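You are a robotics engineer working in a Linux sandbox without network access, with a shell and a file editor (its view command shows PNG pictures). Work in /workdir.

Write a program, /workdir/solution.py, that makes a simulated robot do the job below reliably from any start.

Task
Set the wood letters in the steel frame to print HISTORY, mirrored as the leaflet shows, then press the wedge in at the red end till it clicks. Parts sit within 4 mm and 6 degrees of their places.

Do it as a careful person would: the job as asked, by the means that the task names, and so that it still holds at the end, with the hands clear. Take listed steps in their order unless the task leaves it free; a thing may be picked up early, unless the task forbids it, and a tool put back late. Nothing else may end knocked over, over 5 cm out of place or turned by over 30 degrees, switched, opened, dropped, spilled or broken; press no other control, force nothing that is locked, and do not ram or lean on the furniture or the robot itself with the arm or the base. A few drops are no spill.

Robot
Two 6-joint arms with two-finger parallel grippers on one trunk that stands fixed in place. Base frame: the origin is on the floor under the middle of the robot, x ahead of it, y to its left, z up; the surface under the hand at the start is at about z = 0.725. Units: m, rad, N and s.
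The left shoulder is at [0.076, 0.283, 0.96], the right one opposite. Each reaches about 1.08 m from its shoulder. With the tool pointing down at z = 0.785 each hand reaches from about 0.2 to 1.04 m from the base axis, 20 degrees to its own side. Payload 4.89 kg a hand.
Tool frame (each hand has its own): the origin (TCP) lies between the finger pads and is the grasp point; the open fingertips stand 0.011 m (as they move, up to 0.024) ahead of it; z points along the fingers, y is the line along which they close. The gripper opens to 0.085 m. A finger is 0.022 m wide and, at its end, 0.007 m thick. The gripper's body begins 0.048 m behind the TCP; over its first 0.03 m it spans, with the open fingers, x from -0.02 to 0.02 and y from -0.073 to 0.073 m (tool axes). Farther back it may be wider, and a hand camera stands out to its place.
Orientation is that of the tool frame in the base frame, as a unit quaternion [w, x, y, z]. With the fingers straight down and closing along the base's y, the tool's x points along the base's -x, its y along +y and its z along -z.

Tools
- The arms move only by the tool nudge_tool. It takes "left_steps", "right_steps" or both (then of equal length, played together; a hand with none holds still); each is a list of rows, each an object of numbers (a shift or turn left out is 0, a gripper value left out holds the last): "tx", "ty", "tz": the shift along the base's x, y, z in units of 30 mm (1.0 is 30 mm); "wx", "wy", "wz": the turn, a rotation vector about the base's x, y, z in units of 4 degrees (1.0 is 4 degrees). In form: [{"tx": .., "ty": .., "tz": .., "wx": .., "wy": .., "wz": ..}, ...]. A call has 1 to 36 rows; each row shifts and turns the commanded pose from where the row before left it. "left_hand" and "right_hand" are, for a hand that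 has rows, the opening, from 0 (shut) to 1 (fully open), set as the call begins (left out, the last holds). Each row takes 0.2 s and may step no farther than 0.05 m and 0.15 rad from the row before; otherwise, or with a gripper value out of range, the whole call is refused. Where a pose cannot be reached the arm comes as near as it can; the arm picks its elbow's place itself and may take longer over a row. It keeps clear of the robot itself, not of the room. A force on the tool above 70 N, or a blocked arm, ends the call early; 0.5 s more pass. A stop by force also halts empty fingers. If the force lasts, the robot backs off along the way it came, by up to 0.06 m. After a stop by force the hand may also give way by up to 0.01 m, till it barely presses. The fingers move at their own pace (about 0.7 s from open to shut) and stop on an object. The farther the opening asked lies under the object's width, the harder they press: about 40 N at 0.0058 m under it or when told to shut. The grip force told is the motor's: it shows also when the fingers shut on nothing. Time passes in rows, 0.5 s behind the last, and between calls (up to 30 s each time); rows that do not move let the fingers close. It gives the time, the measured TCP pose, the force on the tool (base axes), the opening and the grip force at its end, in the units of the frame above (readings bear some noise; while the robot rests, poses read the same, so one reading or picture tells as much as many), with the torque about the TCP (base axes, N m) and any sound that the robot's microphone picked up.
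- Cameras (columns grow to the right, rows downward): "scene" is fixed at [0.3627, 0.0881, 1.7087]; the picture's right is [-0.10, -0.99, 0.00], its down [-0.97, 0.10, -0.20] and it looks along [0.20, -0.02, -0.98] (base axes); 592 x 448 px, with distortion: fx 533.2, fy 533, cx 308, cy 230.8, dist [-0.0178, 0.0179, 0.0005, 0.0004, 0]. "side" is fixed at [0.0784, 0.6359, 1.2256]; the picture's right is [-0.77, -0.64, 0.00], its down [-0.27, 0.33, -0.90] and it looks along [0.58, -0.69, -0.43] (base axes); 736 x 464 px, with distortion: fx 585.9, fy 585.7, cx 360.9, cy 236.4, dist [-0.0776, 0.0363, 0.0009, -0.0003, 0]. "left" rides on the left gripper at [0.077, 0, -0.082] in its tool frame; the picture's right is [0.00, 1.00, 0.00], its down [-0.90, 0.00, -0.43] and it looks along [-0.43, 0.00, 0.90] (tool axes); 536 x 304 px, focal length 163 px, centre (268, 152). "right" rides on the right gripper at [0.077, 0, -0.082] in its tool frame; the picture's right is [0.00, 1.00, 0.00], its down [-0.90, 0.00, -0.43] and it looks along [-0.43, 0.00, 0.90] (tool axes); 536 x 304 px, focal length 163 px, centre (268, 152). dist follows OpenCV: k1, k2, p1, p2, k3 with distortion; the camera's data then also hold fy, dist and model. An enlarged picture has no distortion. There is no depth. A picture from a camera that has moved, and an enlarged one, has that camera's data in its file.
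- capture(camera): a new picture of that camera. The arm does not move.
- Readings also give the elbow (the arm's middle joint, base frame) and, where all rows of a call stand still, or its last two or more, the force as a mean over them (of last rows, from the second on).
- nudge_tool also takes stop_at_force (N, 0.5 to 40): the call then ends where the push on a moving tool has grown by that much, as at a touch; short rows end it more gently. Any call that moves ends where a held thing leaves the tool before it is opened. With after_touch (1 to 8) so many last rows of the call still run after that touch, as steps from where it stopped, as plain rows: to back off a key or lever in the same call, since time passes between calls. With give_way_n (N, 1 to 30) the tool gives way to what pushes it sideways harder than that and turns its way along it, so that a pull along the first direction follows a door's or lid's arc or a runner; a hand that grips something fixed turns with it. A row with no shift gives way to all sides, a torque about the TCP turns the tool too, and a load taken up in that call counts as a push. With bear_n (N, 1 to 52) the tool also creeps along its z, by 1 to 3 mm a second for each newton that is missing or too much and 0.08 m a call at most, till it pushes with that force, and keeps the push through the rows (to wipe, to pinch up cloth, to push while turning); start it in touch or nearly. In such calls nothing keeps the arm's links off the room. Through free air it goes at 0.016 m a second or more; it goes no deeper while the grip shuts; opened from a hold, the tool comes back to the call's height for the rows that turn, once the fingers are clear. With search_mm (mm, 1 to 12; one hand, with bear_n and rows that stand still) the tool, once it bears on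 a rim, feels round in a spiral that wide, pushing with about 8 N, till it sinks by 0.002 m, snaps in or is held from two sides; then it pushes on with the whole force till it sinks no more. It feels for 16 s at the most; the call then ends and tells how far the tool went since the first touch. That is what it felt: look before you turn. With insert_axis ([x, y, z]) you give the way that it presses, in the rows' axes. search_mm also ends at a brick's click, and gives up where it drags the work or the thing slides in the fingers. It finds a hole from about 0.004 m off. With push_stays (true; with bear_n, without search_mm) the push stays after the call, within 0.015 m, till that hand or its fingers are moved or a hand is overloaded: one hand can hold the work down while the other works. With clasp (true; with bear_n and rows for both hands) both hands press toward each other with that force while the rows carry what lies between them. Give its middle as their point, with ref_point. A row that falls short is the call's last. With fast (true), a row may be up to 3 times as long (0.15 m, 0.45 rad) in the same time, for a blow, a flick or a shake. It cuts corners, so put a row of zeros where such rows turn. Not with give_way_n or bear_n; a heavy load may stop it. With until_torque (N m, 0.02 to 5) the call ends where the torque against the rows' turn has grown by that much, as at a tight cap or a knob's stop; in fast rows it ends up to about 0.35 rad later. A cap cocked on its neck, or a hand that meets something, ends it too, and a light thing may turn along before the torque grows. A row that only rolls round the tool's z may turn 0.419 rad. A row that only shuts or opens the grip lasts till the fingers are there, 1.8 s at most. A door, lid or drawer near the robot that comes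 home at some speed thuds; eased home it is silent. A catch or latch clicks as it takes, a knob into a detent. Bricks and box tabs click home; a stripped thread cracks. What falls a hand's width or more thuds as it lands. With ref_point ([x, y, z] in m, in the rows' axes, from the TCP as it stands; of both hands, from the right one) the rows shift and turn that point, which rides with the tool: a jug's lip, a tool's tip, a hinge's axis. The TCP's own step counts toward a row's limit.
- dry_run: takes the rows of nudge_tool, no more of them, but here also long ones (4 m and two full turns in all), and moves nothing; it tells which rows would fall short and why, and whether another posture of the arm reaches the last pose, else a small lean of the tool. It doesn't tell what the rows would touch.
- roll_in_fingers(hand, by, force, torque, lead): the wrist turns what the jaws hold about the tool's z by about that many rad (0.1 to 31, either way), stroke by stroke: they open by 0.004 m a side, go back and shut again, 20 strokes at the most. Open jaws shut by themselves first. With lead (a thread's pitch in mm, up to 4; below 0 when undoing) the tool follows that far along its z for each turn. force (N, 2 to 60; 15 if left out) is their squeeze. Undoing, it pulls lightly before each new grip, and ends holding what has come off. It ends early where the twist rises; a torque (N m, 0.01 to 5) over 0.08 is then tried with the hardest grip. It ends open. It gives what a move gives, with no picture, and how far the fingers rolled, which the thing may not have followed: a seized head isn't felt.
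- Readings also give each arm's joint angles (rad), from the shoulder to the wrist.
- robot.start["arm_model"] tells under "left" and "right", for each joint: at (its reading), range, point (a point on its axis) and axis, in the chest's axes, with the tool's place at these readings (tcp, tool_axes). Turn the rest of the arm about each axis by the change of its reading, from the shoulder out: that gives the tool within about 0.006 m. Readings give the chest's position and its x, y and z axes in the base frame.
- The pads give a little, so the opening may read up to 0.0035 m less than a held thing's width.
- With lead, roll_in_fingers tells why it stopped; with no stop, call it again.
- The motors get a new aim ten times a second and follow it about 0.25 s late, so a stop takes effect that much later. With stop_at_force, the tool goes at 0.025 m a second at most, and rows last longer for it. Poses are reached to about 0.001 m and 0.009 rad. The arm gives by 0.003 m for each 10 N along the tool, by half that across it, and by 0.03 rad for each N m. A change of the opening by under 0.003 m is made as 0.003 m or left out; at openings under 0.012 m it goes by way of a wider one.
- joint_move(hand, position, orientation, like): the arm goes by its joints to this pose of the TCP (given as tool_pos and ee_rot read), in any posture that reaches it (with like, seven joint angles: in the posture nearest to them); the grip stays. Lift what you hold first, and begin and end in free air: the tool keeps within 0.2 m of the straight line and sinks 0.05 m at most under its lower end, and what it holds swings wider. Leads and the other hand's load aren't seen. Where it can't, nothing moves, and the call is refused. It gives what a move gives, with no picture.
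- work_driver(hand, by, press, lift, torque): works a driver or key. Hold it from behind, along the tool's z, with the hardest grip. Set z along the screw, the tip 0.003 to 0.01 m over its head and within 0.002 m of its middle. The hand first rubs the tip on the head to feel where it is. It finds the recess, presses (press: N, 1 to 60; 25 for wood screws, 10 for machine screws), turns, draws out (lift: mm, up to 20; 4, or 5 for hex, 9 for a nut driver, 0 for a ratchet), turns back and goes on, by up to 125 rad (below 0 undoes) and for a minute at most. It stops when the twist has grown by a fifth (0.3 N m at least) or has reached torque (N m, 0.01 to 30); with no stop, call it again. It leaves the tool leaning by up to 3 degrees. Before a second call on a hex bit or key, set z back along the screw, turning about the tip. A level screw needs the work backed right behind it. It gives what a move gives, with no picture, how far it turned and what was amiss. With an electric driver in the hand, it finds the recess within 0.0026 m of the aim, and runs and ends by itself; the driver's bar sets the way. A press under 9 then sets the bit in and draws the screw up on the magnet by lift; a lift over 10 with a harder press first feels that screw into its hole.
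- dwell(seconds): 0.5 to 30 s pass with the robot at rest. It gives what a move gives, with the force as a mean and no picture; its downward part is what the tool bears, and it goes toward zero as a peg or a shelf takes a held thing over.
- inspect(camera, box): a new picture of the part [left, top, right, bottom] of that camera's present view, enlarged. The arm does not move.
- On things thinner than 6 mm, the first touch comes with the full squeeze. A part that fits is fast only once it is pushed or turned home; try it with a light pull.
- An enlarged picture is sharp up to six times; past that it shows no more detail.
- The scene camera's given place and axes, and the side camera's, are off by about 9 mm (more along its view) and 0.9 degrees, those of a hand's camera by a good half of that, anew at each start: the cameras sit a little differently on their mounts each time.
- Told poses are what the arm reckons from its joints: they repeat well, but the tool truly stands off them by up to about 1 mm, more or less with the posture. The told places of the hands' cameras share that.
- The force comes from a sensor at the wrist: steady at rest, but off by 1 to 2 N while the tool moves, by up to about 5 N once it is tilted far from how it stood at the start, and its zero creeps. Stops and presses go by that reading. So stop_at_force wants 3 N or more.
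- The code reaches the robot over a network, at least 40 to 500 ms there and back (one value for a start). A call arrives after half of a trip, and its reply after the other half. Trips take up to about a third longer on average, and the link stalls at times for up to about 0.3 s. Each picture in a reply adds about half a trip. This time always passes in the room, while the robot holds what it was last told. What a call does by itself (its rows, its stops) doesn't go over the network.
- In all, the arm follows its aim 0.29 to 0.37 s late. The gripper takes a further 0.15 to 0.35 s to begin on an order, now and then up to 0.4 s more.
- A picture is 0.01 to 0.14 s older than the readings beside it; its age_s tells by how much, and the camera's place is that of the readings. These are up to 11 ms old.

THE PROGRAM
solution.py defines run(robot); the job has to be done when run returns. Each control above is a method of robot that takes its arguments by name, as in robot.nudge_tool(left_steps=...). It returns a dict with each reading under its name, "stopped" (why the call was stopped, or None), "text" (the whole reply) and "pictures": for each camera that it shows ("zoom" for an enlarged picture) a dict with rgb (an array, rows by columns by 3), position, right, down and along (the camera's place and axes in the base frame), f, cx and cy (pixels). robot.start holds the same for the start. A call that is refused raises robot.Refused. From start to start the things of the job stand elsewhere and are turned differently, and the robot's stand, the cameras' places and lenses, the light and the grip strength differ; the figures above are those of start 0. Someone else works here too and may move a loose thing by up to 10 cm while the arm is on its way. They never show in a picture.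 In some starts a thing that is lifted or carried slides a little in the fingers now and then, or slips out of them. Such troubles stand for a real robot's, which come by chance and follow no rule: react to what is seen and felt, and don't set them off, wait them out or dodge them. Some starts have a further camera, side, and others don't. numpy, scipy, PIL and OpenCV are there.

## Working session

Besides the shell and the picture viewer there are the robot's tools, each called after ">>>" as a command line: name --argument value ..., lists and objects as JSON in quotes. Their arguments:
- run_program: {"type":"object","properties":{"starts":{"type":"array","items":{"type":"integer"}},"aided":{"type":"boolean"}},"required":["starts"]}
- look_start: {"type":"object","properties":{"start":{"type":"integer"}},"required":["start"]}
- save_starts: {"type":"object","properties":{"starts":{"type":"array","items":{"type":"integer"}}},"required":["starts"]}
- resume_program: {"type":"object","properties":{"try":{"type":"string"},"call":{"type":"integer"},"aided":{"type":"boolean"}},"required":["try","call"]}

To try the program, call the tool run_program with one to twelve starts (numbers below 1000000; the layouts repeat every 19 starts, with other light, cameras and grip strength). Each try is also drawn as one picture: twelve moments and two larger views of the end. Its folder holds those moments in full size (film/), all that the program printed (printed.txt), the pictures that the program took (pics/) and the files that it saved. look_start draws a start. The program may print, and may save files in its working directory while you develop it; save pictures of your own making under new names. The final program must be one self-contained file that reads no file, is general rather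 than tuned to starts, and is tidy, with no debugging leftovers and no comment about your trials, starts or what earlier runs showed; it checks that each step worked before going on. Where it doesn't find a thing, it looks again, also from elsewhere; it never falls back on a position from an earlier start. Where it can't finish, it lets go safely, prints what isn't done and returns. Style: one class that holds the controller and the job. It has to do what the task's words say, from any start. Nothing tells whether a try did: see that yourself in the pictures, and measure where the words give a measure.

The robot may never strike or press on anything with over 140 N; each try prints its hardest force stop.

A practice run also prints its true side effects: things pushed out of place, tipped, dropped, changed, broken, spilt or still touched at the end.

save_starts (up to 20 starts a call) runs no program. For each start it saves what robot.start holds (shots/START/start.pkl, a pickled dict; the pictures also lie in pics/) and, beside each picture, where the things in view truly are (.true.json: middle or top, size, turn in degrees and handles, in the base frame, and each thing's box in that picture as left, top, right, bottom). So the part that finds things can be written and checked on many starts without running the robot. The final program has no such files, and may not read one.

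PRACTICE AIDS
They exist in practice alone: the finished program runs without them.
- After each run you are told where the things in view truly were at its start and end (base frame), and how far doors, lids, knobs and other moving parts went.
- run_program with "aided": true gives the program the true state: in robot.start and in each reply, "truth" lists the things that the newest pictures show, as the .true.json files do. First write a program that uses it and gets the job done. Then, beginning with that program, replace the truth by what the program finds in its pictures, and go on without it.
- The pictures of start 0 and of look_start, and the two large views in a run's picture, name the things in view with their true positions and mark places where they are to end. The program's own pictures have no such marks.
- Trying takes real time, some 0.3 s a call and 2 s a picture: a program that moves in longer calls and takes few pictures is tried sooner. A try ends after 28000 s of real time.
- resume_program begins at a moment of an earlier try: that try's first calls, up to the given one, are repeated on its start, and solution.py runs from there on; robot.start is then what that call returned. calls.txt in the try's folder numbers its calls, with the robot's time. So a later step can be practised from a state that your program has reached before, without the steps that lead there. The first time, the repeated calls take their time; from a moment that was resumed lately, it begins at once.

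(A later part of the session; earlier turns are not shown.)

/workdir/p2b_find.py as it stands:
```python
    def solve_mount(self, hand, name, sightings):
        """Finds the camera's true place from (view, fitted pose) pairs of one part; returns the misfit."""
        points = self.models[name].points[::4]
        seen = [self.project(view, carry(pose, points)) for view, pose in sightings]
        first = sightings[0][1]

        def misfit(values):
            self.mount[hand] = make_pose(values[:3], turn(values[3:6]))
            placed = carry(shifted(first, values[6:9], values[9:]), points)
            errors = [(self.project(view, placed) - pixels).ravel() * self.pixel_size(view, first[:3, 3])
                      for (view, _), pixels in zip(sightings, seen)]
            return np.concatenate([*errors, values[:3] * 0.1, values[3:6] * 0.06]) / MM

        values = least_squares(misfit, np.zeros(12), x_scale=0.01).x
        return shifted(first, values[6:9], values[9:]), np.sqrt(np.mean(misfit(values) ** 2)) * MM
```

>>> run_program --starts '[33,34,35,39]'

```text
start 33: the program ran to its end; ended at 386 s after 196 calls; force stops 0; side effects: none; picture: runs/028_start33/film.png
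truly, at the start (base frame, m): steel type frame middle [0.602, -0.05, 0.738], turned -90.0 degrees; wood letter h middle [0.57, 0.13, 0.743], turned -84.0 degrees; wood letter i middle [0.548, -0.206, 0.743], turned 88.0 degrees; wood letter s middle [0.65, -0.3, 0.743], turned -95.0 degrees; wood letter t middle [0.717, 0.037, 0.737], turned -176.0 degrees; wood letter o middle [0.684, 0.212, 0.743], turned 43.0 degrees; wood letter r middle [0.579, 0.205, 0.743], turned 57.0 degrees; wood letter y middle [0.652, -0.232, 0.743], turned 180.0 degrees; red locking wedge middle [0.579, -0.266, 0.741], turned 28.0 degrees; blue folder middle [0.915, -0.489, 0.986], turned -89.0 degrees; stack of papers middle [0.915, -0.486, 0.973], turned -90.0 degrees; black folder middle [0.917, -0.484, 0.96], turned -90.0 degrees; stack of papers middle [0.915, -0.486, 0.947], turned -91.0 degrees; black folder middle [0.915, -0.485, 0.933], turned -91.0 degrees; stack of papers middle [0.913, -0.487, 0.885], turned -90.0 degrees; stack of papers middle [0.916, -0.488, 0.875], turned -91.0 degrees
truly, at the end (base frame, m): steel type frame middle [0.602, -0.05, 0.738], turned -90.0 degrees; wood letter h middle [0.602, -0.149, 0.747], turned 90.0 degrees; wood letter i middle [0.602, -0.124, 0.747], turned -90.0 degrees; wood letter s middle [0.602, -0.103, 0.747], turned 90.0 degrees; wood letter t middle [0.602, -0.078, 0.747], turned -90.0 degrees; wood letter o middle [0.602, -0.048, 0.747], turned -90.0 degrees; wood letter r middle [0.602, -0.016, 0.747], turned -90.0 degrees; wood letter y middle [0.602, 0.013, 0.747], turned -90.0 degrees; red locking wedge middle [0.602, 0.039, 0.745], turned -91.0 degrees; computer mouse middle [0.465, 0.695, 0.746], turned -40.0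 degrees; mouse mat middle [0.45, 0.685, 0.726], turned -58.0 degrees; in tray middle [0.62, -0.512, 0.747], turned -90.0 degrees; pocket diary middle [0.743, 0.312, 0.733], turned -109.0 degrees
truly, parts that move: disc player play key slides from 0 (shut) to 2 (open) mm: -0 at the start, -0 to -0 on the way, -0 at the end; disc player lid turns from 0 (shut) to 75 (open) degrees: -0 at the start, -0 to -0 on the way, -0 at the end
HISTORY is set and the wedge has clicked home.
SUM cpu 39

start 34: the program ran to its end; ended at 350 s after 194 calls; force stops 0; side effects: none; picture: runs/028_start34/film.png
truly, at the start (base frame, m): steel type frame middle [0.567, -0.089, 0.738], turned -10.0 degrees; wood letter h middle [0.57, 0.08, 0.743], turned -84.0 degrees; wood letter i middle [0.533, -0.265, 0.743], turned -40.0 degrees; wood letter s middle [0.65, -0.35, 0.743], turned -95.0 degrees; wood letter t middle [0.619, 0.012, 0.743], turned 92.0 degrees; wood letter o middle [0.666, 0.19, 0.741], turned 177.0 degrees; wood letter r middle [0.597, 0.185, 0.742], turned -4.0 degrees; wood letter y middle [0.652, -0.282, 0.743], turned 180.0 degrees; red locking wedge middle [0.592, -0.34, 0.741], turned -149.0 degrees; blue folder middle [0.915, -0.539, 0.986], turned -89.0 degrees; stack of papers middle [0.915, -0.536, 0.973], turned -90.0 degrees; black folder middle [0.917, -0.534, 0.96], turned -90.0 degrees; stack of papers middle [0.915, -0.536, 0.947], turned -91.0 degrees; in tray middle [0.62, -0.562, 0.747], turned -90.0 degrees; black folder middle [0.915, -0.535, 0.933], turned -91.0 degrees; stack of papers middle [0.913, -0.537, 0.885], turned -90.0 degrees
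truly, at the end (base frame, m): steel type frame middle [0.567, -0.089, 0.738], turned -10.0 degrees; wood letter h middle [0.665, -0.105, 0.747], turned 170.0 degrees; wood letter i middle [0.64, -0.102, 0.747], turned -10.0 degrees; wood letter s middle [0.62, -0.097, 0.747], turned -10.0 degrees; wood letter t middle [0.595, -0.093, 0.747], turned -10.0 degrees; wood letter o middle [0.566, -0.088, 0.747], turned 170.0 degrees; wood letter r middle [0.534, -0.083, 0.747], turned -10.0 degrees; wood letter y middle [0.505, -0.078, 0.747], turned -10.0 degrees; red locking wedge middle [0.48, -0.073, 0.745], turned 171.0 degrees; computer mouse middle [0.465, 0.645, 0.746], turned -40.0 degrees; mouse mat middle [0.45, 0.635, 0.726], turned -58.0 degrees; in tray middle [0.62, -0.562, 0.747], turned -90.0 degrees; keyboard number pad sum key middle [0.457, 0.796, 0.742], slid to -0.0 (shut 0.0, open 0.002); keyboard number pad 3 key middle [0.474, 0.806, 0.742], slid to -0.0 (shut 0.0, open 0.002); keyboard number pad stop key middle [0.447, 0.813, 0.742], slid to -0.0 (shut 0.0, open 0.002); keyboard number pad 2 key middle [0.463, 0.823, 0.742], slid to -0.0 (shut 0.0, open 0.002)
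truly, parts that move: disc player play key slides from 0 (shut) to 2 (open) mm: -0 at the start, -0 to -0 on the way, -0 at the end; disc player lid turns from 0 (shut) to 75 (open) degrees: -0 at the start, -0 to -0 on the way, -0 at the end; keyboard number pad sum key slides from 0 (shut) to 2 (open) mm: -0 at the start, -0 to -0 on the way, -0 at the end; keyboard number pad 3 key slides from 0 (shut) to 2 (open) mm: -0 at the start, -0 to -0 on the way, -0 at the end; keyboard number pad stop key slides from 0 (shut) to 2 (open) mm: -0 at the start, -0 to -0 on the way, -0 at the end; keyboard number pad 2 key slides from 0 (shut) to 2 (open) mm: -0 at the start, -0 to -0 on the way, -0 at the end
HISTORY is set and the wedge has clicked home.
SUM cpu 39

start 35: the program ran to its end; ended at 447 s after 220 calls; force stops 0; side effects: none; picture: runs/028_start35/film.png
truly, at the start (base frame, m): steel type frame middle [0.561, -0.031, 0.738], turned -162.0 degrees; wood letter h middle [0.52, 0.18, 0.743], turned -84.0 degrees; wood letter i middle [0.518, -0.18, 0.743], turned -90.0 degrees; wood letter s middle [0.6, -0.25, 0.743], turned -95.0 degrees; wood letter t middle [0.663, 0.097, 0.74], turned 65.0 degrees; wood letter o middle [0.626, 0.246, 0.743], turned -136.0 degrees; wood letter r middle [0.547, 0.243, 0.743], turned 61.0 degrees; wood letter y middle [0.602, -0.182, 0.743], turned 180.0 degrees; red locking wedge middle [0.531, -0.224, 0.741], turned 79.0 degrees; stack of papers middle [0.865, -0.436, 0.973], turned -90.0 degrees; blue folder middle [0.865, -0.439, 0.986], turned -89.0 degrees; black folder middle [0.867, -0.434, 0.96], turned -90.0 degrees; stack of papers middle [0.865, -0.436, 0.947], turned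 -91.0 degrees; black folder middle [0.865, -0.435, 0.933], turned -91.0 degrees; stack of papers middle [0.863, -0.437, 0.885], turned -90.0 degrees; stack of papers middle [0.866, -0.438, 0.875], turned -91.0 degrees
truly, at the end (base frame, m): steel type frame middle [0.561, -0.032, 0.738], turned -163.0 degrees; wood letter h middle [0.466, -0.061, 0.747], turned -163.0 degrees; wood letter i middle [0.49, -0.054, 0.747], turned -163.0 degrees; wood letter s middle [0.51, -0.048, 0.747], turned -163.0 degrees; wood letter t middle [0.534, -0.04, 0.747], turned -163.0 degrees; wood letter o middle [0.563, -0.031, 0.747], turned 17.0 degrees; wood letter r middle [0.593, -0.021, 0.747], turned -163.0 degrees; wood letter y middle [0.623, -0.012, 0.747], turned -162.0 degrees; red locking wedge middle [0.646, -0.005, 0.745], turned 17.0 degrees; in tray middle [0.57, -0.462, 0.747], turned -90.0 degrees; computer mouse middle [0.415, 0.745, 0.746], turned -40.0 degrees; mouse mat middle [0.4, 0.735, 0.726], turned -58.0 degrees; pocket diary middle [0.702, 0.335, 0.733], turned -89.0 degrees
truly, parts that move: disc player play key slides from 0 (shut) to 2 (open) mm: -0 at the start, -0 to -0 on the way, -0 at the end; disc player lid turns from 0 (shut) to 75 (open) degrees: -0 at the start, -0 to -0 on the way, -0 at the end
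Trying again: the fingers did not get hold of O.
HISTORY is set and the wedge has clicked home.
SUM cpu 84

start 39: the program ran to its end; ended at 455 s after 236 calls; force stops 0; side effects: none; picture: runs/028_start39/film.png
truly, at the start (base frame, m): steel type frame middle [0.552, 0.05, 0.738], turned -90.0 degrees; wood letter h middle [0.52, 0.23, 0.743], turned -84.0 degrees; wood letter i middle [0.548, -0.156, 0.743], turned 89.0 degrees; wood letter s middle [0.6, -0.2, 0.743], turned -95.0 degrees; wood letter t middle [0.628, 0.139, 0.743], turned -144.0 degrees; wood letter o middle [0.633, 0.328, 0.743], turned 43.0 degrees; wood letter r middle [0.544, 0.287, 0.743], turned 2.0 degrees; wood letter y middle [0.602, -0.132, 0.743], turned 180.0 degrees; red locking wedge middle [0.504, -0.185, 0.741], turned 175.0 degrees; blue folder middle [0.865, -0.389, 0.986], turned -89.0 degrees; stack of papers middle [0.865, -0.386, 0.973], turned -90.0 degrees; black folder middle [0.867, -0.384, 0.96], turned -90.0 degrees; stack of papers middle [0.865, -0.386, 0.947], turned -91.0 degrees; black folder middle [0.865, -0.385, 0.933], turned -91.0 degrees; stack of papers middle [0.863, -0.387, 0.885], turned -90.0 degrees; stack of papers middle [0.866, -0.388, 0.875], turned -91.0 degrees
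truly, at the end (base frame, m): steel type frame middle [0.552, 0.05, 0.738], turned -90.0 degrees; wood letter h middle [0.553, -0.05, 0.747], turned -90.0 degrees; wood letter i middle [0.553, -0.025, 0.747], turned -90.0 degrees; wood letter s middle [0.552, -0.004, 0.747], turned 90.0 degrees; wood letter t middle [0.553, 0.021, 0.747], turned -90.0 degrees; wood letter o middle [0.552, 0.051, 0.747], turned -90.0 degrees; wood letter r middle [0.553, 0.083, 0.747], turned -90.0 degrees; wood letter y middle [0.552, 0.113, 0.747], turned -90.0 degrees; red locking wedge middle [0.552, 0.139, 0.745], turned 90.0 degrees; in tray middle [0.57, -0.412, 0.747], turned -90.0 degrees; pocket diary middle [0.676, 0.47, 0.733], turned -90.0 degrees; mouse mat middle [0.4, 0.785, 0.726], turned -58.0 degrees
truly, parts that move: disc player play key slides from 0 (shut) to 2 (open) mm: -0 at the start, -0 to -0 on the way, -0 at the end; disc player lid turns from 0 (shut) to 75 (open) degrees: -0 at the start, -0 to -0 on the way, -0 at the end
Trying again: I is not seen in its place.
HISTORY is set and the wedge has clicked home.
SUM cpu 43
```

```bash
cd /workdir; for s in 33 34 35 39; do echo == $s; grep -E "stop_at_force': 12|search_mm|Trying|PICK" runs/028_start$s/log.txt | cut -c1-170; done
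```

```text
== 33
PICK H left merit 4.0 opening 54 width 40 
  #72 t=156 l x8 {'stop_at_force': 12} -> [601.6, -148.9, 772.7] F[0.9, -0.2, -0.3] w39.9 
PICK I right merit 4.1 opening 54 width 40 
  #86 t=185 r x8 {'stop_at_force': 12} -> [602.4, -115.4, 774.7] F[-1.3, 1.0, -0.3] w39.9 
PICK S right merit 3.9 opening 54 width 40 
  #99 t=211 r x8 {'stop_at_force': 12} -> [602.1, -96.2, 774.1] F[-0.3, 0.6, -0.2] w39.9 
PICK T left merit 3.7 opening 54 width 40 
  #113 t=239 l x8 {'stop_at_force': 12} -> [601.7, -75.8, 771.1] F[2.4, 0.2, 0.6] w39.9 
PICK O left merit 3.9 opening 54 width 40 
  #126 t=261 l x8 {'stop_at_force': 12} -> [602.2, -45.3, 770.5] F[0.5, 0.2, -0.5] w39.9 
PICK R left merit 4.0 opening 54 width 40 
  #139 t=286 l x8 {'stop_at_force': 12} -> [601.9, -12.1, 771.8] F[0.4, -0.6, -0.2] w39.9 
PICK Y right merit 4.0 opening 54 width 40 
  #153 t=310 r x8 {'stop_at_force': 12} -> [601.8, 13.1, 770.6] F[0.5, 0.7, -0.4] w39.9 
PICK wedge right merit 4.1 opening 54 width 40 
  #172 t=338 r x8 {'stop_at_force': 12} -> [602.5, 42.7, 774.4] F[-2.5, -0.7, 0.1] w39.9 
== 34
PICK H left merit 3.9 opening 54 width 40 
  #72 t=145 l x8 {'stop_at_force': 12} -> [665.1, -105.3, 771.0] F[-0.8, -2.1, 1.1] w39.9 
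PICK I right merit 4.2 opening 54 width 40 
  #86 t=171 r x8 {'stop_at_force': 12} -> [633.4, -101.1, 771.9] F[-1.1, 0.1, 0.6] w39.9 
PICK S right merit 0.3 opening 54 width 40 
  #99 t=192 r x8 {'stop_at_force': 12} -> [615.3, -97.9, 775.0] F[-0.1, 2.4, 0.8] w39.9 
PICK T left merit 3.8 opening 54 width 40 
  #113 t=218 l x8 {'stop_at_force': 12} -> [595.1, -93.2, 773.4] F[-0.9, -2.3, 1.1] w39.9 
PICK O left merit 4.0 opening 54 width 40 
  #126 t=241 l x8 {'stop_at_force': 12} -> [562.2, -88.1, 770.1] F[-0.7, 0.3, 1.8] w39.9 
PICK R left merit 4.1 opening 54 width 40 
  #139 t=261 l x8 {'stop_at_force': 12} -> [529.5, -82.6, 773.4] F[-0.9, 0.1, -0.1] w39.9 
PICK Y right merit 4.0 opening 54 width 40 
  #153 t=288 r x8 {'stop_at_force': 12} -> [504.3, -78.0, 770.8] F[-1.1, 0.1, -0.3] w39.9 
PICK wedge right merit 4.1 opening 54 width 40 
  #172 t=313 r x8 {'stop_at_force': 12} -> [476.3, -72.8, 770.9] F[-0.9, 0.2, 0.1] w39.9 
== 35
PICK H left merit 4.1 opening 54 width 40 
  #74 t=152 l x8 {'stop_at_force': 12} -> [468.8, -59.8, 772.6] F[-1.1, -0.8, -0.4] w39.9 
PICK I right merit 4.1 opening 54 width 40 
  #88 t=178 r x8 {'stop_at_force': 12} -> [493.6, -52.4, 774.2] F[-0.3, 0.3, -0.3] w39.9 
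PICK S right merit 4.0 opening 54 width 40 
  #101 t=199 r x8 {'stop_at_force': 12} -> [513.2, -46.6, 772.9] F[-0.4, 0.8, -0.7] w39.9 
PICK T left merit 2.6 opening 54 width 40 
  #115 t=226 l x8 {'stop_at_force': 12} -> [537.8, -38.5, 773.5] F[-1.2, -1.0, 0.4] w39.9 
PICK O left merit 4.0 opening 54 width 40 
Trying again: the fingers did not get hold of O.
PICK O left merit 4.0 opening 54 width 40 
  #150 t=325 l x8 {'stop_at_force': 12} -> [563.7, -30.1, 772.7] F[-1.3, -1.1, -0.6] w39.9 
PICK R left merit 4.1 opening 54 width 40 
  #163 t=352 l x8 {'stop_at_force': 12} -> [595.1, -20.1, 773.0] F[-0.1, -2.3, 0.7] w39.9 
PICK Y right merit 4.0 opening 54 width 40 
  #177 t=376 r x8 {'stop_at_force': 12} -> [623.1, -11.9, 772.9] F[-1.3, 3.1, 0.6] w39.9 
PICK wedge right merit 4.1 opening 54 width 40 
  #196 t=400 r x8 {'stop_at_force': 12} -> [648.2, -3.8, 771.8] F[-0.5, 0.8, 0.0] w39.9 
== 39
PICK H left merit 4.1 opening 54 width 40 
  #70 t=144 l x8 {'stop_at_force': 12} -> [552.3, -47.0, 772.2] F[0.1, 0.1, 0.4] w40.1 
PICK I right merit 1.6 opening 46 width 40 
  #84 t=169 r x8 {'stop_at_force': 12} -> [552.6, -16.6, 771.0] F[-1.0, -0.5, 3.9] w40.1 
Trying again: I is not seen in its place.
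PICK I right merit -2.2 opening 54 width 40 [420.  -30.  741.2] yaw -150.0 up [0. 0. 1.]
PICK I right merit 4.2 opening 54 width 40 
  #120 t=244 r x8 {'stop_at_force': 12} -> [553.0, -18.1, 776.3] F[-0.6, 2.1, 1.4] w40.1 stopped in row 8 (right hand): the force on the tool changed by as much as was as
  #121 t=246 r x6 {'stop_at_force': 12} -> [552.9, -18.2, 776.1] F[-1.3, 2.4, 1.3] w40.1 stopped in row 5 (right hand): the force on the tool changed by as much as was as
  #122 t=249 r x4 {'bear_n': 8, 'search_mm': 3} -> [552.7, -18.0, 768.9] F[0.3, 0.8, 1.7] w40.1 stopped in row 4 (right hand): it sank and bears again, or is held from tw
  #126 t=255 r x8 {'stop_at_force': 12} -> [552.6, -15.6, 769.2] F[-0.2, 0.2, 0.1] w40.1 
PICK S right merit 4.0 opening 54 width 40 
  #139 t=283 r x8 {'stop_at_force': 12} -> [552.2, 3.2, 771.6] F[0.6, -0.1, 0.4] w40.1 
PICK T left merit 3.9 opening 54 width 40 
  #153 t=308 l x8 {'stop_at_force': 12} -> [551.8, 23.4, 771.4] F[0.3, -0.2, 0.2] w40.1 
PICK O left merit 4.0 opening 54 width 40 
  #166 t=331 l x8 {'stop_at_force': 12} -> [551.8, 54.8, 770.9] F[-0.1, 0.0, 0.6] w40.1 
PICK R left merit 4.2 opening 54 width 40 
  #179 t=354 l x8 {'stop_at_force': 12} -> [552.4, 86.9, 770.6] F[-0.1, -0.4, 0.4] w40.1 
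PICK Y right merit 4.0 opening 54 width 40 
  #193 t=379 r x8 {'stop_at_force': 12} -> [552.8, 114.4, 774.3] F[-1.7, 0.1, 0.4] w40.1 
PICK wedge right merit 4.2 opening 54 width 40 
  #214 t=416 r x8 {'stop_at_force': 12} -> [553.2, 143.1, 773.0] F[-1.3, -1.1, 1.7] w40.1 
```

View /workdir/runs/028_start35/film.png

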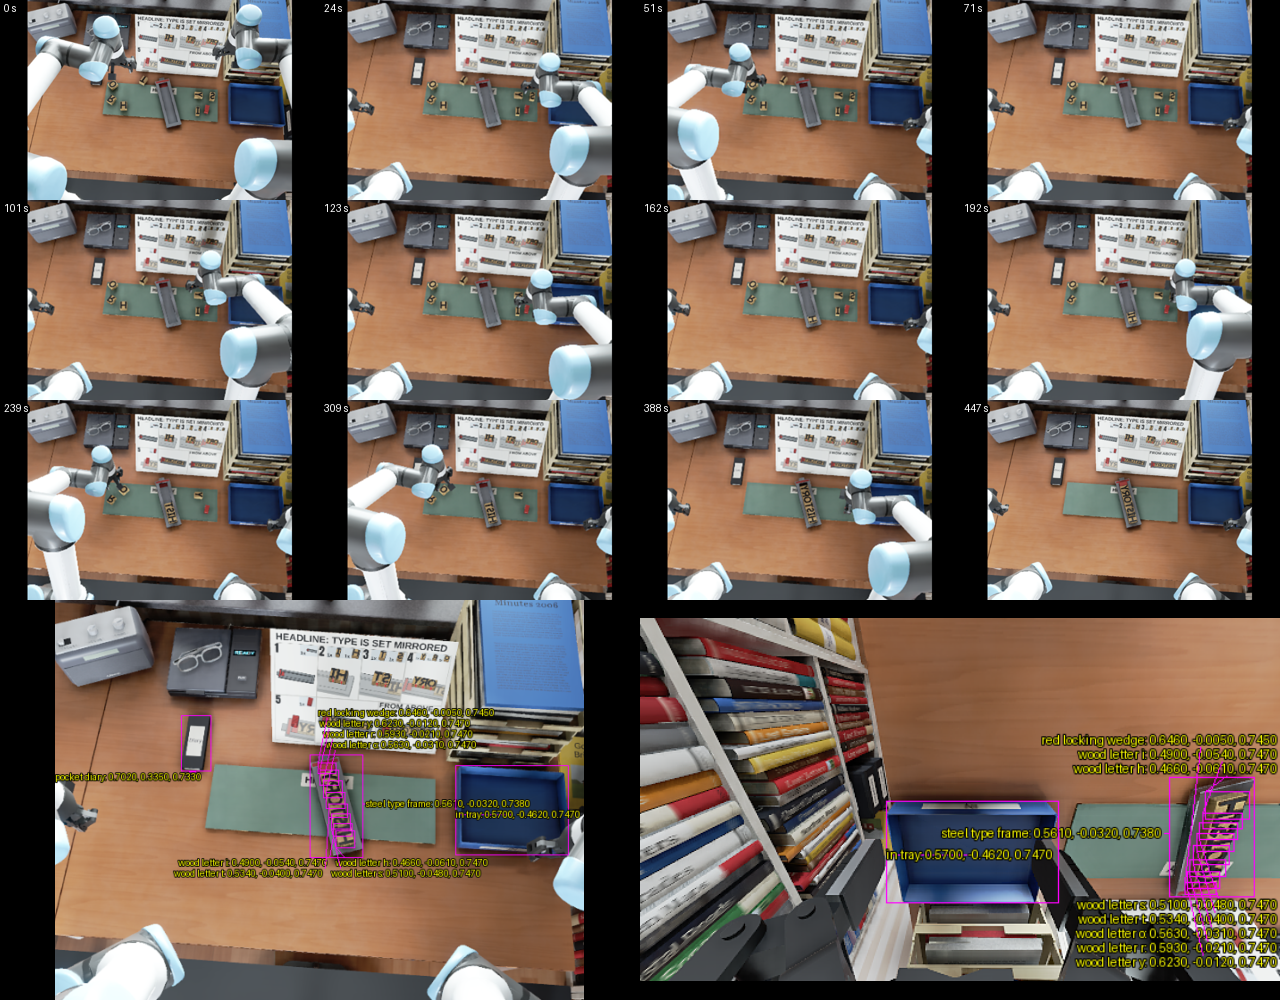

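```bash
cd /workdir && awk '/^PICK I right merit 1.6/,/^PICK S/' runs/028_start39/log.txt | cut -c1-200
```

```text
PICK I right merit 1.6 opening 46 width 40 
  #75 t=153 l x15 {} -> [399.5, 478.6, 950.2] F[0.1, -0.2, 0.2] w46.9 
  #76 t=156 r x13 {'right_hand': 0.541} -> [548.9, -151.2, 814.9] F[0.1, 0.2, 0.3] w46.2 
    fit I v[31] 0.85 [ 548.  -155.7  740.5] yaw 88.9 up [0.015 0.007 1.   ]
    fit I v[23, 31] 0.68 [ 547.8 -156.3  741.7] yaw 89.2 up [0.019 0.014 1.   ]
  #78 t=159 r x11 {'stop_at_force': 8} -> [548.2, -152.2, 765.8] F[-0.2, 0.5, 0.2] w46.2 
  #79 t=162 r x1 {'right_hand': 0.0} -> [548.1, -152.2, 766.0] F[-0.1, 0.4, 0.3] w40.1 
  #80 t=163 r x4 {} -> [547.6, -152.2, 815.4] F[-0.3, -0.1, -0.7] w40.1 
  #81 t=165 r x4 {} -> [552.3, -14.8, 815.1] F[-0.1, 0.1, -0.3] w40.1 
    search(0.1s) I v[32] 0.55 [552.8 -22.7 793.3] yaw -90.1 up [ 0.108 -0.004  0.994]
    grip change [ 3.9 -0.6 -2. ] [ 0.   6.1 -0. ]
    fit frame v[32] 0.53 [552.7  42.  730.9] yaw -89.8 up [ 0.    -0.006  1.   ]
    search(0.0s) H v[32] 0.66 [552.6 -49.1 743.1] yaw -90.1 up [ 0.004 -0.013  1.   ]
    seat H True [-0.2 -0.5 -2.1] [-0.4 -0.2 -0.4]
  #83 t=166 r x1 {} -> [552.7, -16.5, 799.6] F[-0.4, 0.1, -0.5] w40.1 
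  #84 t=169 r x8 {'stop_at_force': 12} -> [552.6, -16.6, 771.0] F[-1.0, -0.5, 3.9] w40.1 
  #85 t=170 r x4 {'stop_at_force': 8} -> [552.7, -20.1, 771.1] F[-2.5, 1.1, 0.3] w40.1 
  #86 t=173 r x1 {'right_hand': 0.553} -> [552.7, -20.1, 771.1] F[-0.4, -0.3, -0.4] w46.9 
  #87 t=174 r x3 {} -> [552.9, -20.3, 814.4] F[0.9, 0.1, -0.8] w46.9 
    search(0.1s) I v[33] 0.70 [552.7 -19.9 743.6] yaw -90.3 up [-0.033 -0.006  0.999]
    seat I False [-4.8 -0.3 -1.5] [-0.   1.9 -0.5]
Trying again: I is not seen in its place.
  #89 t=178 r x14 {} -> [399.9, -479.1, 950.8] F[-0.4, 0.6, -0.3] w46.9 
  #90 t=182 l x13 {'left_hand': 1.0} -> [553.1, 42.1, 815.7] F[0.1, 0.0, 0.4] w85.3 
  #92 t=188 l x19 {'left_hand': 1.0} -> [552.7, 41.0, 815.0] F[0.1, 0.1, 0.5] w85.3 
    search(1.0s) frame v[34, 35] 0.73 [551.8  42.6 730.6] yaw -89.8 up [-0.001 -0.003  1.   ]
  #94 t=193 l x19 {'left_hand': 1.0} -> [553.0, -50.1, 824.9] F[-0.1, 0.3, 0.4] w85.3 
    fit frame v[36] 0.63 [551.8  42.6 730.6] yaw -90.0 up [-0.001 -0.003  1.   ]
    search(0.1s) H v[36] 0.85 [552.7 -49.3 743.6] yaw -90.1 up [-0.003 -0.012  1.   ]
    seat H True [ 0.6  0.7 -1.2] [-0.5  0.1 -0.2]
  #96 t=198 l x15 {} -> [399.7, 479.4, 948.3] F[0.0, -0.3, 0.1] w85.3 
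  #97 t=201 r x13 {'right_hand': 1.0} -> [553.8, -25.1, 828.3] F[-0.8, -0.4, -0.1] w84.7 
    search(0.3s) I v[37] 0.81 [553.8 -20.3 742.7] yaw -90.7 up [-0.014  0.016  1.   ]
  #99 t=203 r x5 {'right_hand': 1.0} -> [529.9, -29.8, 1009.7] F[1.0, 0.3, 0.8] w84.7 
PICK I right merit -2.2 opening 54 width 40 [420.  -30.  741.2] yaw -150.0 up [0. 0. 1.]
  #101 t=208 r x11 {'right_hand': 0.635} -> [553.2, -13.3, 815.3] F[-1.0, -0.6, 0.2] w54.1 
    fit I v[39] 0.82 [552.7 -20.3 744.5] yaw -90.5 up [-0.018  0.001  1.   ]
    fit I v[37, 39] 0.78 [552.4 -21.  745.2] yaw -90.2 up [-0.001 -0.013  1.   ]
  #103 t=211 r x10 {'stop_at_force': 8} -> [552.8, -13.2, 773.7] F[0.1, -0.4, 0.4] w54.1 
  #104 t=214 r x1 {'right_hand': 0.0} -> [552.7, -13.1, 773.6] F[0.0, -0.6, 0.4] w40.1 
  #105 t=215 r x3 {} -> [552.4, -13.2, 814.9] F[-0.1, 0.2, -0.2] w40.1 
  #106 t=218 r x9 {} -> [427.7, -26.0, 790.0] F[-0.1, 0.7, -0.2] w40.1 
  #107 t=221 r x15 {'stop_at_force': 4} -> [427.4, -25.9, 763.8] F[-0.5, -0.4, 1.0] w40.1 stopped in row 13 (right hand): the force on the tool changed by as much as was asked; the
  #108 t=222 r x1 {'right_hand': 0.612} -> [427.3, -25.9, 763.7] F[-0.6, -0.1, 0.4] w52.0 
  #109 t=224 r x4 {} -> [427.1, -26.0, 815.0] F[-0.2, 0.1, -0.3] w52.0 
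  #110 t=226 r x1 {'right_hand': 1.0} -> [420.5, -30.3, 816.0] F[0.4, 0.1, 0.6] w84.7 
    search(0.3s) I v[40] 0.83 [421.  -29.4 733.8] yaw -149.9 up [-0.005 -0.01   1.   ]
PICK I right merit 4.2 opening 54 width 40 
  #112 t=228 r x1 {'right_hand': 0.635} -> [417.6, -31.7, 815.2] F[0.2, -0.5, 0.5] w54.1 
    fit I v[41] 0.85 [421.  -29.7 733.9] yaw -149.9 up [-0.002 -0.009  1.   ]
    fit I v[40, 41] 0.83 [421.  -29.6 733.8] yaw -150.0 up [-0.003 -0.008  1.   ]
  #114 t=232 r x13 {'stop_at_force': 8} -> [417.8, -32.4, 757.4] F[-0.1, 0.0, -0.1] w54.1 
  #115 t=234 r x1 {'right_hand': 0.0} -> [417.7, -32.3, 757.5] F[-0.4, 0.2, -0.3] w40.1 
  #116 t=236 r x4 {} -> [417.7, -32.5, 814.8] F[-0.3, -0.1, -0.8] w40.1 
  #117 t=240 r x15 {} -> [552.9, -75.5, 814.7] F[-0.5, 0.2, -0.9] w40.1 
    search(0.1s) I v[42] 0.57 [552.  -76.2 795. ] yaw -89.9 up [-0.106 -0.004  0.994]
    grip change [ 3.3 -0.8 -4.1] [0. 6. 0.]
    fit frame v[42] 0.31 [551.9  42.6 730.6] yaw -89.6 up [-0.001 -0.003  1.   ]
    search(0.1s) H v[42] 0.60 [552.5 -49.8 742.8] yaw -89.9 up [-0.018  0.023  1.   ]
    seat H True [ 1.1  0.5 -1.9] [1.5 1.  0. ]
  #119 t=242 r x3 {} -> [553.1, -19.5, 796.4] F[0.3, -0.2, 0.1] w40.1 
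  #120 t=244 r x8 {'stop_at_force': 12} -> [553.0, -18.1, 776.3] F[-0.6, 2.1, 1.4] w40.1 stopped in row 8 (right hand): the force on the tool changed by as much as was asked; the 
  #121 t=246 r x6 {'stop_at_force': 12} -> [552.9, -18.2, 776.1] F[-1.3, 2.4, 1.3] w40.1 stopped in row 5 (right hand): the force on the tool changed by as much as was asked; the 
  #122 t=249 r x4 {'bear_n': 8, 'search_mm': 3} -> [552.7, -18.0, 768.9] F[0.3, 0.8, 1.7] w40.1 stopped in row 4 (right hand): it sank and bears again, or is held from two sides; the com
     TEXT the right tool went since the first touch: [-0.0004, 0.0003, -0.007]
  #123 t=250 r x4 {} -> [553.0, -74.5, 814.9] F[-0.4, 0.1, -0.1] w40.1 
    search(0.1s) I v[43] 0.56 [552.5 -82.5 791.3] yaw -89.8 up [ 0.068 -0.006  0.998]
    grip change [-4.9  0.5  4.6] [-0.  -4.1 -0. ]
    fit frame v[43] 0.27 [551.9  42.6 730.6] yaw -89.3 up [-0.001 -0.003  1.   ]
    search(0.0s) H v[43] 0.64 [552.6 -50.3 743.6] yaw -89.8 up [-0.003  0.021  1.   ]
    seat H True [ 1.6  0.6 -1.2] [1.4 0.1 0.2]
  #125 t=252 r x4 {} -> [552.4, -15.9, 801.0] F[-0.1, 0.0, 0.0] w40.1 
  #126 t=255 r x8 {'stop_at_force': 12} -> [552.6, -15.6, 769.2] F[-0.2, 0.2, 0.1] w40.1 
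  #127 t=256 r x4 {'stop_at_force': 8} -> [552.6, -19.6, 769.2] F[0.2, 0.2, 0.3] w40.1 
  #128 t=258 r x1 {'right_hand': 0.553} -> [552.6, -19.6, 769.2] F[0.0, 0.3, 0.4] w46.9 
  #129 t=260 r x4 {} -> [552.3, -19.7, 814.7] F[-0.2, 0.6, -0.5] w46.9 
    search(0.1s) I v[44] 0.74 [552.6 -24.4 743.8] yaw -90.8 up [-0.015  0.008  1.   ]
    seat I True [-0.4  0.7 -0.9] [ 0.6  0.8 -0.9]
PICK S right merit 4.0 opening 54 width 40 
```

```bash
cd /workdir && awk '/^PICK O/,/^PICK R/' runs/028_start35/log.txt | cut -c1-200; cat show.py
```

```text
PICK O left merit 4.0 opening 54 width 40 
  #120 t=236 l x26 {'left_hand': 0.635} -> [625.7, 245.6, 815.4] F[-1.5, -0.7, 0.3] w53.6 
    fit O v[40] 0.83 [626.5 246.1 740. ] yaw 44.2 up [0.009 0.006 1.   ]
    fit O v[21, 40] 0.81 [626.4 246.1 740. ] yaw 44.2 up [0.008 0.003 1.   ]
  #122 t=239 l x12 {'stop_at_force': 8} -> [626.3, 245.6, 763.5] F[-1.0, -1.2, 1.1] w53.6 
  #123 t=240 l x1 {'left_hand': 0.0} -> [626.3, 245.6, 763.6] F[-1.2, -1.6, 0.8] w0.0 
  #124 t=242 l x1 {'left_hand': 0.635} -> [626.3, 245.6, 763.6] F[-1.2, -1.3, 1.1] w53.6 
  #125 t=244 l x4 {} -> [625.9, 245.8, 814.3] F[-0.3, -0.9, 0.1] w53.6 
  #126 t=245 l x6 {'left_hand': 1.0} -> [626.7, 246.6, 820.1] F[-1.6, -1.1, -0.3] w85.1 
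    search(0.4s) O v[41] 0.08 [610.3 230.9 748.4] yaw 138.3 up [ 0.297 -0.018  0.955]
IDENTIFY ['O'] [626. 246. 740.]
  #128 t=250 l x15 {'left_hand': 1.0} -> [625.9, 245.9, 819.8] F[-1.6, -0.9, 0.2] w85.1 
  #130 t=253 l x15 {'left_hand': 1.0} -> [626.0, 245.7, 820.1] F[-1.8, -1.2, -0.7] w85.1 
  #132 t=257 l x15 {'left_hand': 1.0} -> [626.3, 246.1, 820.3] F[-1.3, -1.4, 0.1] w85.1 
    search(2.2s) O v[42, 43, 44] 0.07 [619.3 215.3 737.1] yaw -132.1 up [ 0.065 -0.024  0.998]
    search(3.0s) O v[42, 43, 44] 0.31 [624.8 208.9 740.9] yaw -45.6 up [ 0.979  0.205 -0.015]
    search(6.9s) O v[42, 43, 44] 0.09 [628.4 257.6 731.6] yaw 0.2 up [-0.216  0.395  0.893]
    search(12.4s) O v[42, 43, 44] 0.31 [624.8 208.9 740.9] yaw -45.6 up [ 0.979  0.205 -0.015]
    search(6.9s) O v[42, 43, 44] 0.12 [630.  258.7 734. ] yaw 178.5 up [0.087 0.72  0.688]
    search(12.5s) O v[42, 43, 44] 0.31 [624.8 208.9 740.9] yaw -45.6 up [ 0.979  0.205 -0.015]
Trying again: the fingers did not get hold of O.
  #134 t=291 l x16 {'left_hand': 1.0} -> [640.6, 180.6, 1010.7] F[-1.0, -1.0, -1.0] w85.1 
  #136 t=294 l x10 {} -> [400.1, 480.0, 950.2] F[-0.8, -1.8, 0.4] w85.1 
  #137 t=297 r x10 {'right_hand': 1.0} -> [639.8, -180.7, 1011.0] F[-0.9, 0.2, -0.7] w85.1 
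  #139 t=304 r x10 {} -> [399.8, -479.4, 950.8] F[-1.1, 1.5, -1.0] w85.1 
  #140 t=306 l x10 {'left_hand': 1.0} -> [602.3, 189.8, 821.1] F[-1.4, -0.2, 0.2] w85.1 
    search(0.4s) O v[47] 0.76 [602.8 188.1 739.6] yaw 48.3 up [ 0.003 -0.001  1.   ]
PICK O left merit 4.0 opening 54 width 40 
  #142 t=309 l x7 {'left_hand': 0.635} -> [602.6, 188.3, 815.5] F[-1.1, -0.5, -0.2] w54.3 
    fit O v[48] 0.82 [602.8 188.4 740.3] yaw 48.2 up [0.008 0.009 1.   ]
    fit O v[47, 48] 0.74 [602.7 188.3 740.3] yaw 48.3 up [0.01  0.007 1.   ]
  #144 t=312 l x12 {'stop_at_force': 8} -> [603.3, 189.2, 764.2] F[-1.1, -1.3, 0.4] w54.3 
  #145 t=314 l x1 {'left_hand': 0.0} -> [603.0, 188.2, 764.3] F[-1.5, -1.9, 0.4] w39.9 
  #146 t=316 l x4 {} -> [602.1, 188.5, 815.7] F[-1.3, -1.1, -0.6] w39.9 
  #147 t=321 l x26 {} -> [506.2, -48.0, 815.5] F[-0.9, -1.2, 0.2] w39.9 
    search(0.1s) O v[49] 0.71 [506.8 -47.  791.6] yaw -162.5 up [-0.024 -0.004  1.   ]
    grip change [ 0.8 -0.6  0.1] [0.  1.3 0. ]
    fit frame v[49] 0.59 [553.  -33.2 732.6] yaw -162.8 up [-0.002 -0.     1.   ]
    search(0.0s) T v[49] 0.74 [533.5 -39.5 743.4] yaw -163.5 up [-0.009  0.007  1.   ]
    seat T True [ 1.3  0.3 -3.4] [ 0.4  0.4 -0.7]
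  #149 t=323 l x4 {} -> [564.1, -29.9, 802.6] F[-1.1, -1.0, -0.7] w39.9 
  #150 t=325 l x8 {'stop_at_force': 12} -> [563.7, -30.1, 772.7] F[-1.3, -1.1, -0.6] w39.9 
  #151 t=327 l x3 {'stop_at_force': 8} -> [561.6, -31.0, 772.6] F[1.0, -0.7, -0.7] w39.9 
  #152 t=328 l x1 {'left_hand': 0.553} -> [561.7, -31.0, 772.7] F[-1.6, -0.3, -0.4] w46.7 
  #153 t=329 l x3 {} -> [561.0, -30.8, 815.2] F[-0.8, -0.8, -0.4] w46.7 
    search(0.0s) O v[50] 0.77 [561.5 -30.4 743.4] yaw -163.2 up [-0.001  0.007  1.   ]
    seat O True [ 1.6 -0.1 -3.4] [ 0.4 -0.  -0.5]
PICK R left merit 4.1 opening 54 width 40 
# show.py run ids...: draws the logged fits on the dev pictures
import sys
from off import *
def load_run(run):
    import glob
    pics,log,furn=pickle.load(open(glob.glob(f'runs/{run}*/dev.pkl')[0],'rb')); return pics,log,furn
def view_of(o,pics,i):
    p=pics[i]; v=o.load(p); v.id=i; o.poses=dict(p['poses']); o.seated=dict(p['seated']); o.held=p['held'] and SimpleNamespace(**p['held']); o.mount[p['hand']]=p['mount']; return v
if __name__=='__main__':
    pics,log,furn=load_run(sys.argv[1]); o=Off(); ims=[]
    for i in map(int,sys.argv[2:]):
        v=view_of(o,pics,i); L=[l for l in log if i in l[1] and l[1][-1]<=i+2]
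        if L: o.mount=L[-1][4]
        im=o.draw(v,list({l[0]:l[2] for l in L}.items()),1.2); cv2.putText(im,str(i),(5,20),0,.7,(0,255,255),2); ims.append(im)
    mont(ims,'/tmp/a.png',min(len(ims),2),640)
```

```bash
cd /workdir && python show.py 028_start39 32 42 43 33 && cat off.py | head -60; for d in runs/02[78]_*; do echo $d; grep -B1 "grip change" $d/log.txt | grep -v '^--' | paste - - | awk '{$1="";print}' | sed -E 's/\[ ?[0-9.]+ +[-0-9. ]+\] yaw.*grip/ grip/' | cut -c1-100; done
```

```text
import pickle, numpy as np, cv2, time
from types import SimpleNamespace
src=''.join(open(f).read() for f in ['p1_head.py','p2_see.py'])
import os
for f in ['p2b_find.py','p2c_study.py','p2d_survey.py','p3_move.py','p4_job.py','p5_run.py']:
    if os.path.exists(f): src+=open(f).read()
exec(src)
from mont import mont
class Off(Typesetter):
    def __init__(s):
        s._tool=None
        super().__init__(SimpleNamespace(start=pickle.load(open('shots/0/start.pkl','rb'))))
    def tool(s,hand):
        if s._tool is not None: return s._tool
        q=s.reading[hand+'_ee_rot']; return make_pose(s.reading[hand+'_tool_pos'],Rotation.from_quat([*q[1:],q[0]]).as_matrix())
    def opening(s,hand): return s._w
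    def load(s,p):
        s._tool=make_pose(*p['tool']); s._w=p['width']
        v=s.develop(p['hand'],p); v.rgb=p['rgb']; return v
    def draw(s,view,items,k=1):
        im=cv2.resize(view.rgb[:,:,::-1],None,fx=k,fy=k,interpolation=cv2.INTER_CUBIC)
        for name,pose in items:
            e=s.find_edges(name,view,pose,1e-3)
            if e is None: continue
            w=s.pull(e,pose,0.3e-3)[1]
            for (u,v),ww in zip(e.pixels,w): cv2.circle(im,(int(((u+.5)*k-.5)*16),int(((v+.5)*k-.5)*16)),16,(0,255,0) if ww>0.4 else (0,0,255),-1,cv2.LINE_AA,4)
        return im
def desc(p):
    return f"{np.round(p[:3,3]*1000,1)} yaw {np.degrees(np.arctan2(p[1,0],p[0,0])):.1f} up {np.round(p[2,:3],3)}"
def tname(n): return {'wedge':'red locking wedge','frame':'steel type frame'}.get(n,'wood letter '+n.lower())
runs/027_start25
 H v[37] 0.75  grip change [-0.7 -0.4 1.6] [ 0. 0.7 -0. ]
 I v[40] 0.70  grip change [ 1.7 -1. 2.4] [-0. 1.6 0. ]
 S v[43] 0.75  grip change [-1.5 -1.5 4.2] [-0. 2.1 -0. ]
 T v[46] 0.76  grip change [ 0.2 -0.2 -0.4] [-0. 1.1 0. ]
 O v[49] 0.72  grip change [-0.3 0.1 -0.6] [-0. 0.7 0. ]
 R v[52] 0.80  grip change [ 0.5 -0. -0.1] [-0. 0.9 0. ]
 Y v[55] 0.77  grip change [-0.1 -0.2 0.8] [-0. 1.3 0. ]
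 wedge v[61] 0.59  grip change [ 0.2 -1. 0.4] [-0. -0. 0.]
runs/027_start28
 H v[29] 0.67  grip change [-0.8 -0.2 0.5] [-0. 0.1 0. ]
 I v[32] 0.59  grip change [ 3.4 -0.8 -4. ] [ 0. 5.5 -0. ]
 S v[35] 0.73  grip change [-0.8 -0.5 1.7] [ 0. -0. -0.]
 T v[38] 0.67  grip change [-1. -0.5 -0.1] [ 0. 1.1 -0. ]
 O v[44] 0.68  grip change [-0.6 -0.5 1. ] [0. 1.2 0. ]
 R v[47] 0.68  grip change [ 0. -0.3 -0.5] [ 0. 2. -0.]
 Y v[50] 0.76  grip change [ 0.2 -0.5 4.1] [ 0. -1.2 -0. ]
 wedge v[56] 0.75  grip change [-1.3 -0.5 1.5] [ 0. 0.4 -0. ]
runs/027_start29
 H v[29] 0.69  grip change [-0. -0.4 1.9] [ 0. 0.9 -0. ]
 I v[32] 0.57  grip change [-0.3 -0.2 0.1] [ 0. 0.9 -0. ]
 S v[35] 0.73  grip change [-2.5 -0.4 0.3] [ 0. 0.8 -0. ]
 T v[42] 0.62  grip change [ 0.9 0.6 -1.1] [-0. 2.3 0. ]
 O v[45] 0.66  grip change [0.7 0.3 0.4] [ 0. 1.1 -0. ]
 R v[48] 0.62  grip change [-0.6 0.8 -1.5] [ 0. 1.7 -0. ]
 Y v[51] 0.71  grip change [-0.2 -0.6 -1.3] [ 0. 0.3 -0. ]
 wedge v[57] 0.69  grip change [-2.1 0.1 2. ] [-0. 1.1 0. ]
runs/027_start31
 H v[29] 0.66  grip change [-0.1 0.3 2. ] [ 0. 0.3 -0. ]
 I v[32] 0.62  grip change [ 0. -0.3 0.3] [-0. 0.9 0. ]
 S v[35] 0.75  grip change [-1.9 0.1 1.3] [ 0. 0.1 -0. ]
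 T v[38] 0.73  grip change [-0.3 0.1 -0.4] [ 0. -0.1 -0. ]
 O v[41] 0.74 [ 5.476e+02 -4.000e-01 7.910e+02] yaw -89.0 up [ 0.007 -0.006 1. ] grip change [-0.1 0
 R v[44] 0.72  grip change [-0.6 0.3 -0. ] [ 0. 0.9 -0. ]
 Y v[47] 0.77  grip change [ 0.3 -0.2 0.3] [-0. 0.9 -0. ]
 wedge v[53] 0.75  grip change [-1.3 -0.6 1.1] [-0. 1.8 -0. ]
runs/028_start33
 H v[29] 0.54  grip change [-0.7 -0.1 1. ] [ 0. 0.9 -0. ]
 I v[32] 0.58  grip change [-1.4 -0.7 3.8] [-0. 1.7 0. ]
 S v[35] 0.66  grip change [-1. -0.4 3.6] [-0. 1.9 -0. ]
 T v[38] 0.67  grip change [-0.4 -0.5 -0.8] [ 0. -0.1 -0. ]
 O v[41] 0.65  grip change [ 0. -0.1 -0.4] [-0. 0.4 0. ]
 R v[44] 0.56  grip change [-1.4 0.1 0.3] [-0. 1.3 0. ]
 Y v[47] 0.67  grip change [-0.2 -0.5 -0.3] [ 0. 1.2 -0. ]
 wedge v[53] 0.72  grip change [-1.4 -0.5 4.5] [-0. 1.5 0. ]
runs/028_start34
 H v[29] 0.69  grip change [-1.1 0.2 0.8] [-0. -0.3 0. ]
 I v[32] 0.70  grip change [-1.2 0.1 0.8] [-0. 0.3 0. ]
 S v[35] 0.76  grip change [-0.6 0.2 1.7] [ 0. 0. -0.]
 T v[38] 0.77  grip change [-1.7 0.2 2.2] [-0. 1.4 0. ]
 O v[41] 0.74  grip change [ 0.3 0.1 -0.7] [0. 2.2 0. ]
 R v[44] 0.63  grip change [-1.3 -0. 3.2] [-0. 1.4 0. ]
 Y v[47] 0.79  grip change [-0.6 -0.3 0.2] [-0. 1.2 0. ]
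 wedge v[53] 0.68  grip change [-1. -0.2 0.7] [ 0. 0.2 -0. ]
runs/028_start35
 H v[29] 0.70  grip change [-0.7 -0.8 1.1] [0. 0.5 0. ]
 I v[32] 0.78  grip change [-1.7 -0.1 1.7] [ 0. 1.7 -0. ]
 S v[35] 0.76  grip change [-0.7 0.4 1.3] [ 0. 0.8 -0. ]
 T v[38] 0.70  grip change [-1. -0.4 2.2] [ 0. 1. -0.]
 O v[49] 0.71  grip change [ 0.8 -0.6 0.1] [0. 1.3 0. ]
 R v[52] 0.70  grip change [-0.2 -0.4 1.1] [-0. 0.4 0. ]
 Y v[55] 0.78  grip change [ 0.9 0.1 -0.5] [ 0. 0.8 -0. ]
 wedge v[61] 0.72  grip change [-0.4 -0.2 -0. ] [-0. 1.2 0. ]
runs/028_start39
 H v[29] 0.72  grip change [-0.1 -0. 1.5] [-0. 0.4 0. ]
 I v[32] 0.55  grip change [ 3.9 -0.6 -2. ] [ 0. 6.1 -0. ]
 I v[42] 0.57  grip change [ 3.3 -0.8 -4.1] [0. 6. 0.]
 I v[43] 0.56  grip change [-4.9 0.5 4.6] [-0. -4.1 -0. ]
 S v[46] 0.69  grip change [-1.3 -0.1 2.1] [ 0. 2.2 -0. ]
 T v[49] 0.68  grip change [-1.3 0. 1.5] [ 0. 0.3 -0. ]
 O v[52] 0.70  grip change [-1. -0.3 0.6] [ 0. 1. -0.]
 R v[55] 0.67  grip change [-1.1 0.4 -0.2] [-0. 1.3 -0. ]
 Y v[58] 0.66  grip change [ 0. -0.6 4.5] [-0. -0.7 -0. ]
 wedge v[64] 0.74  grip change [-1.4 -0.3 2.1] [-0. 1.9 0. ]
```

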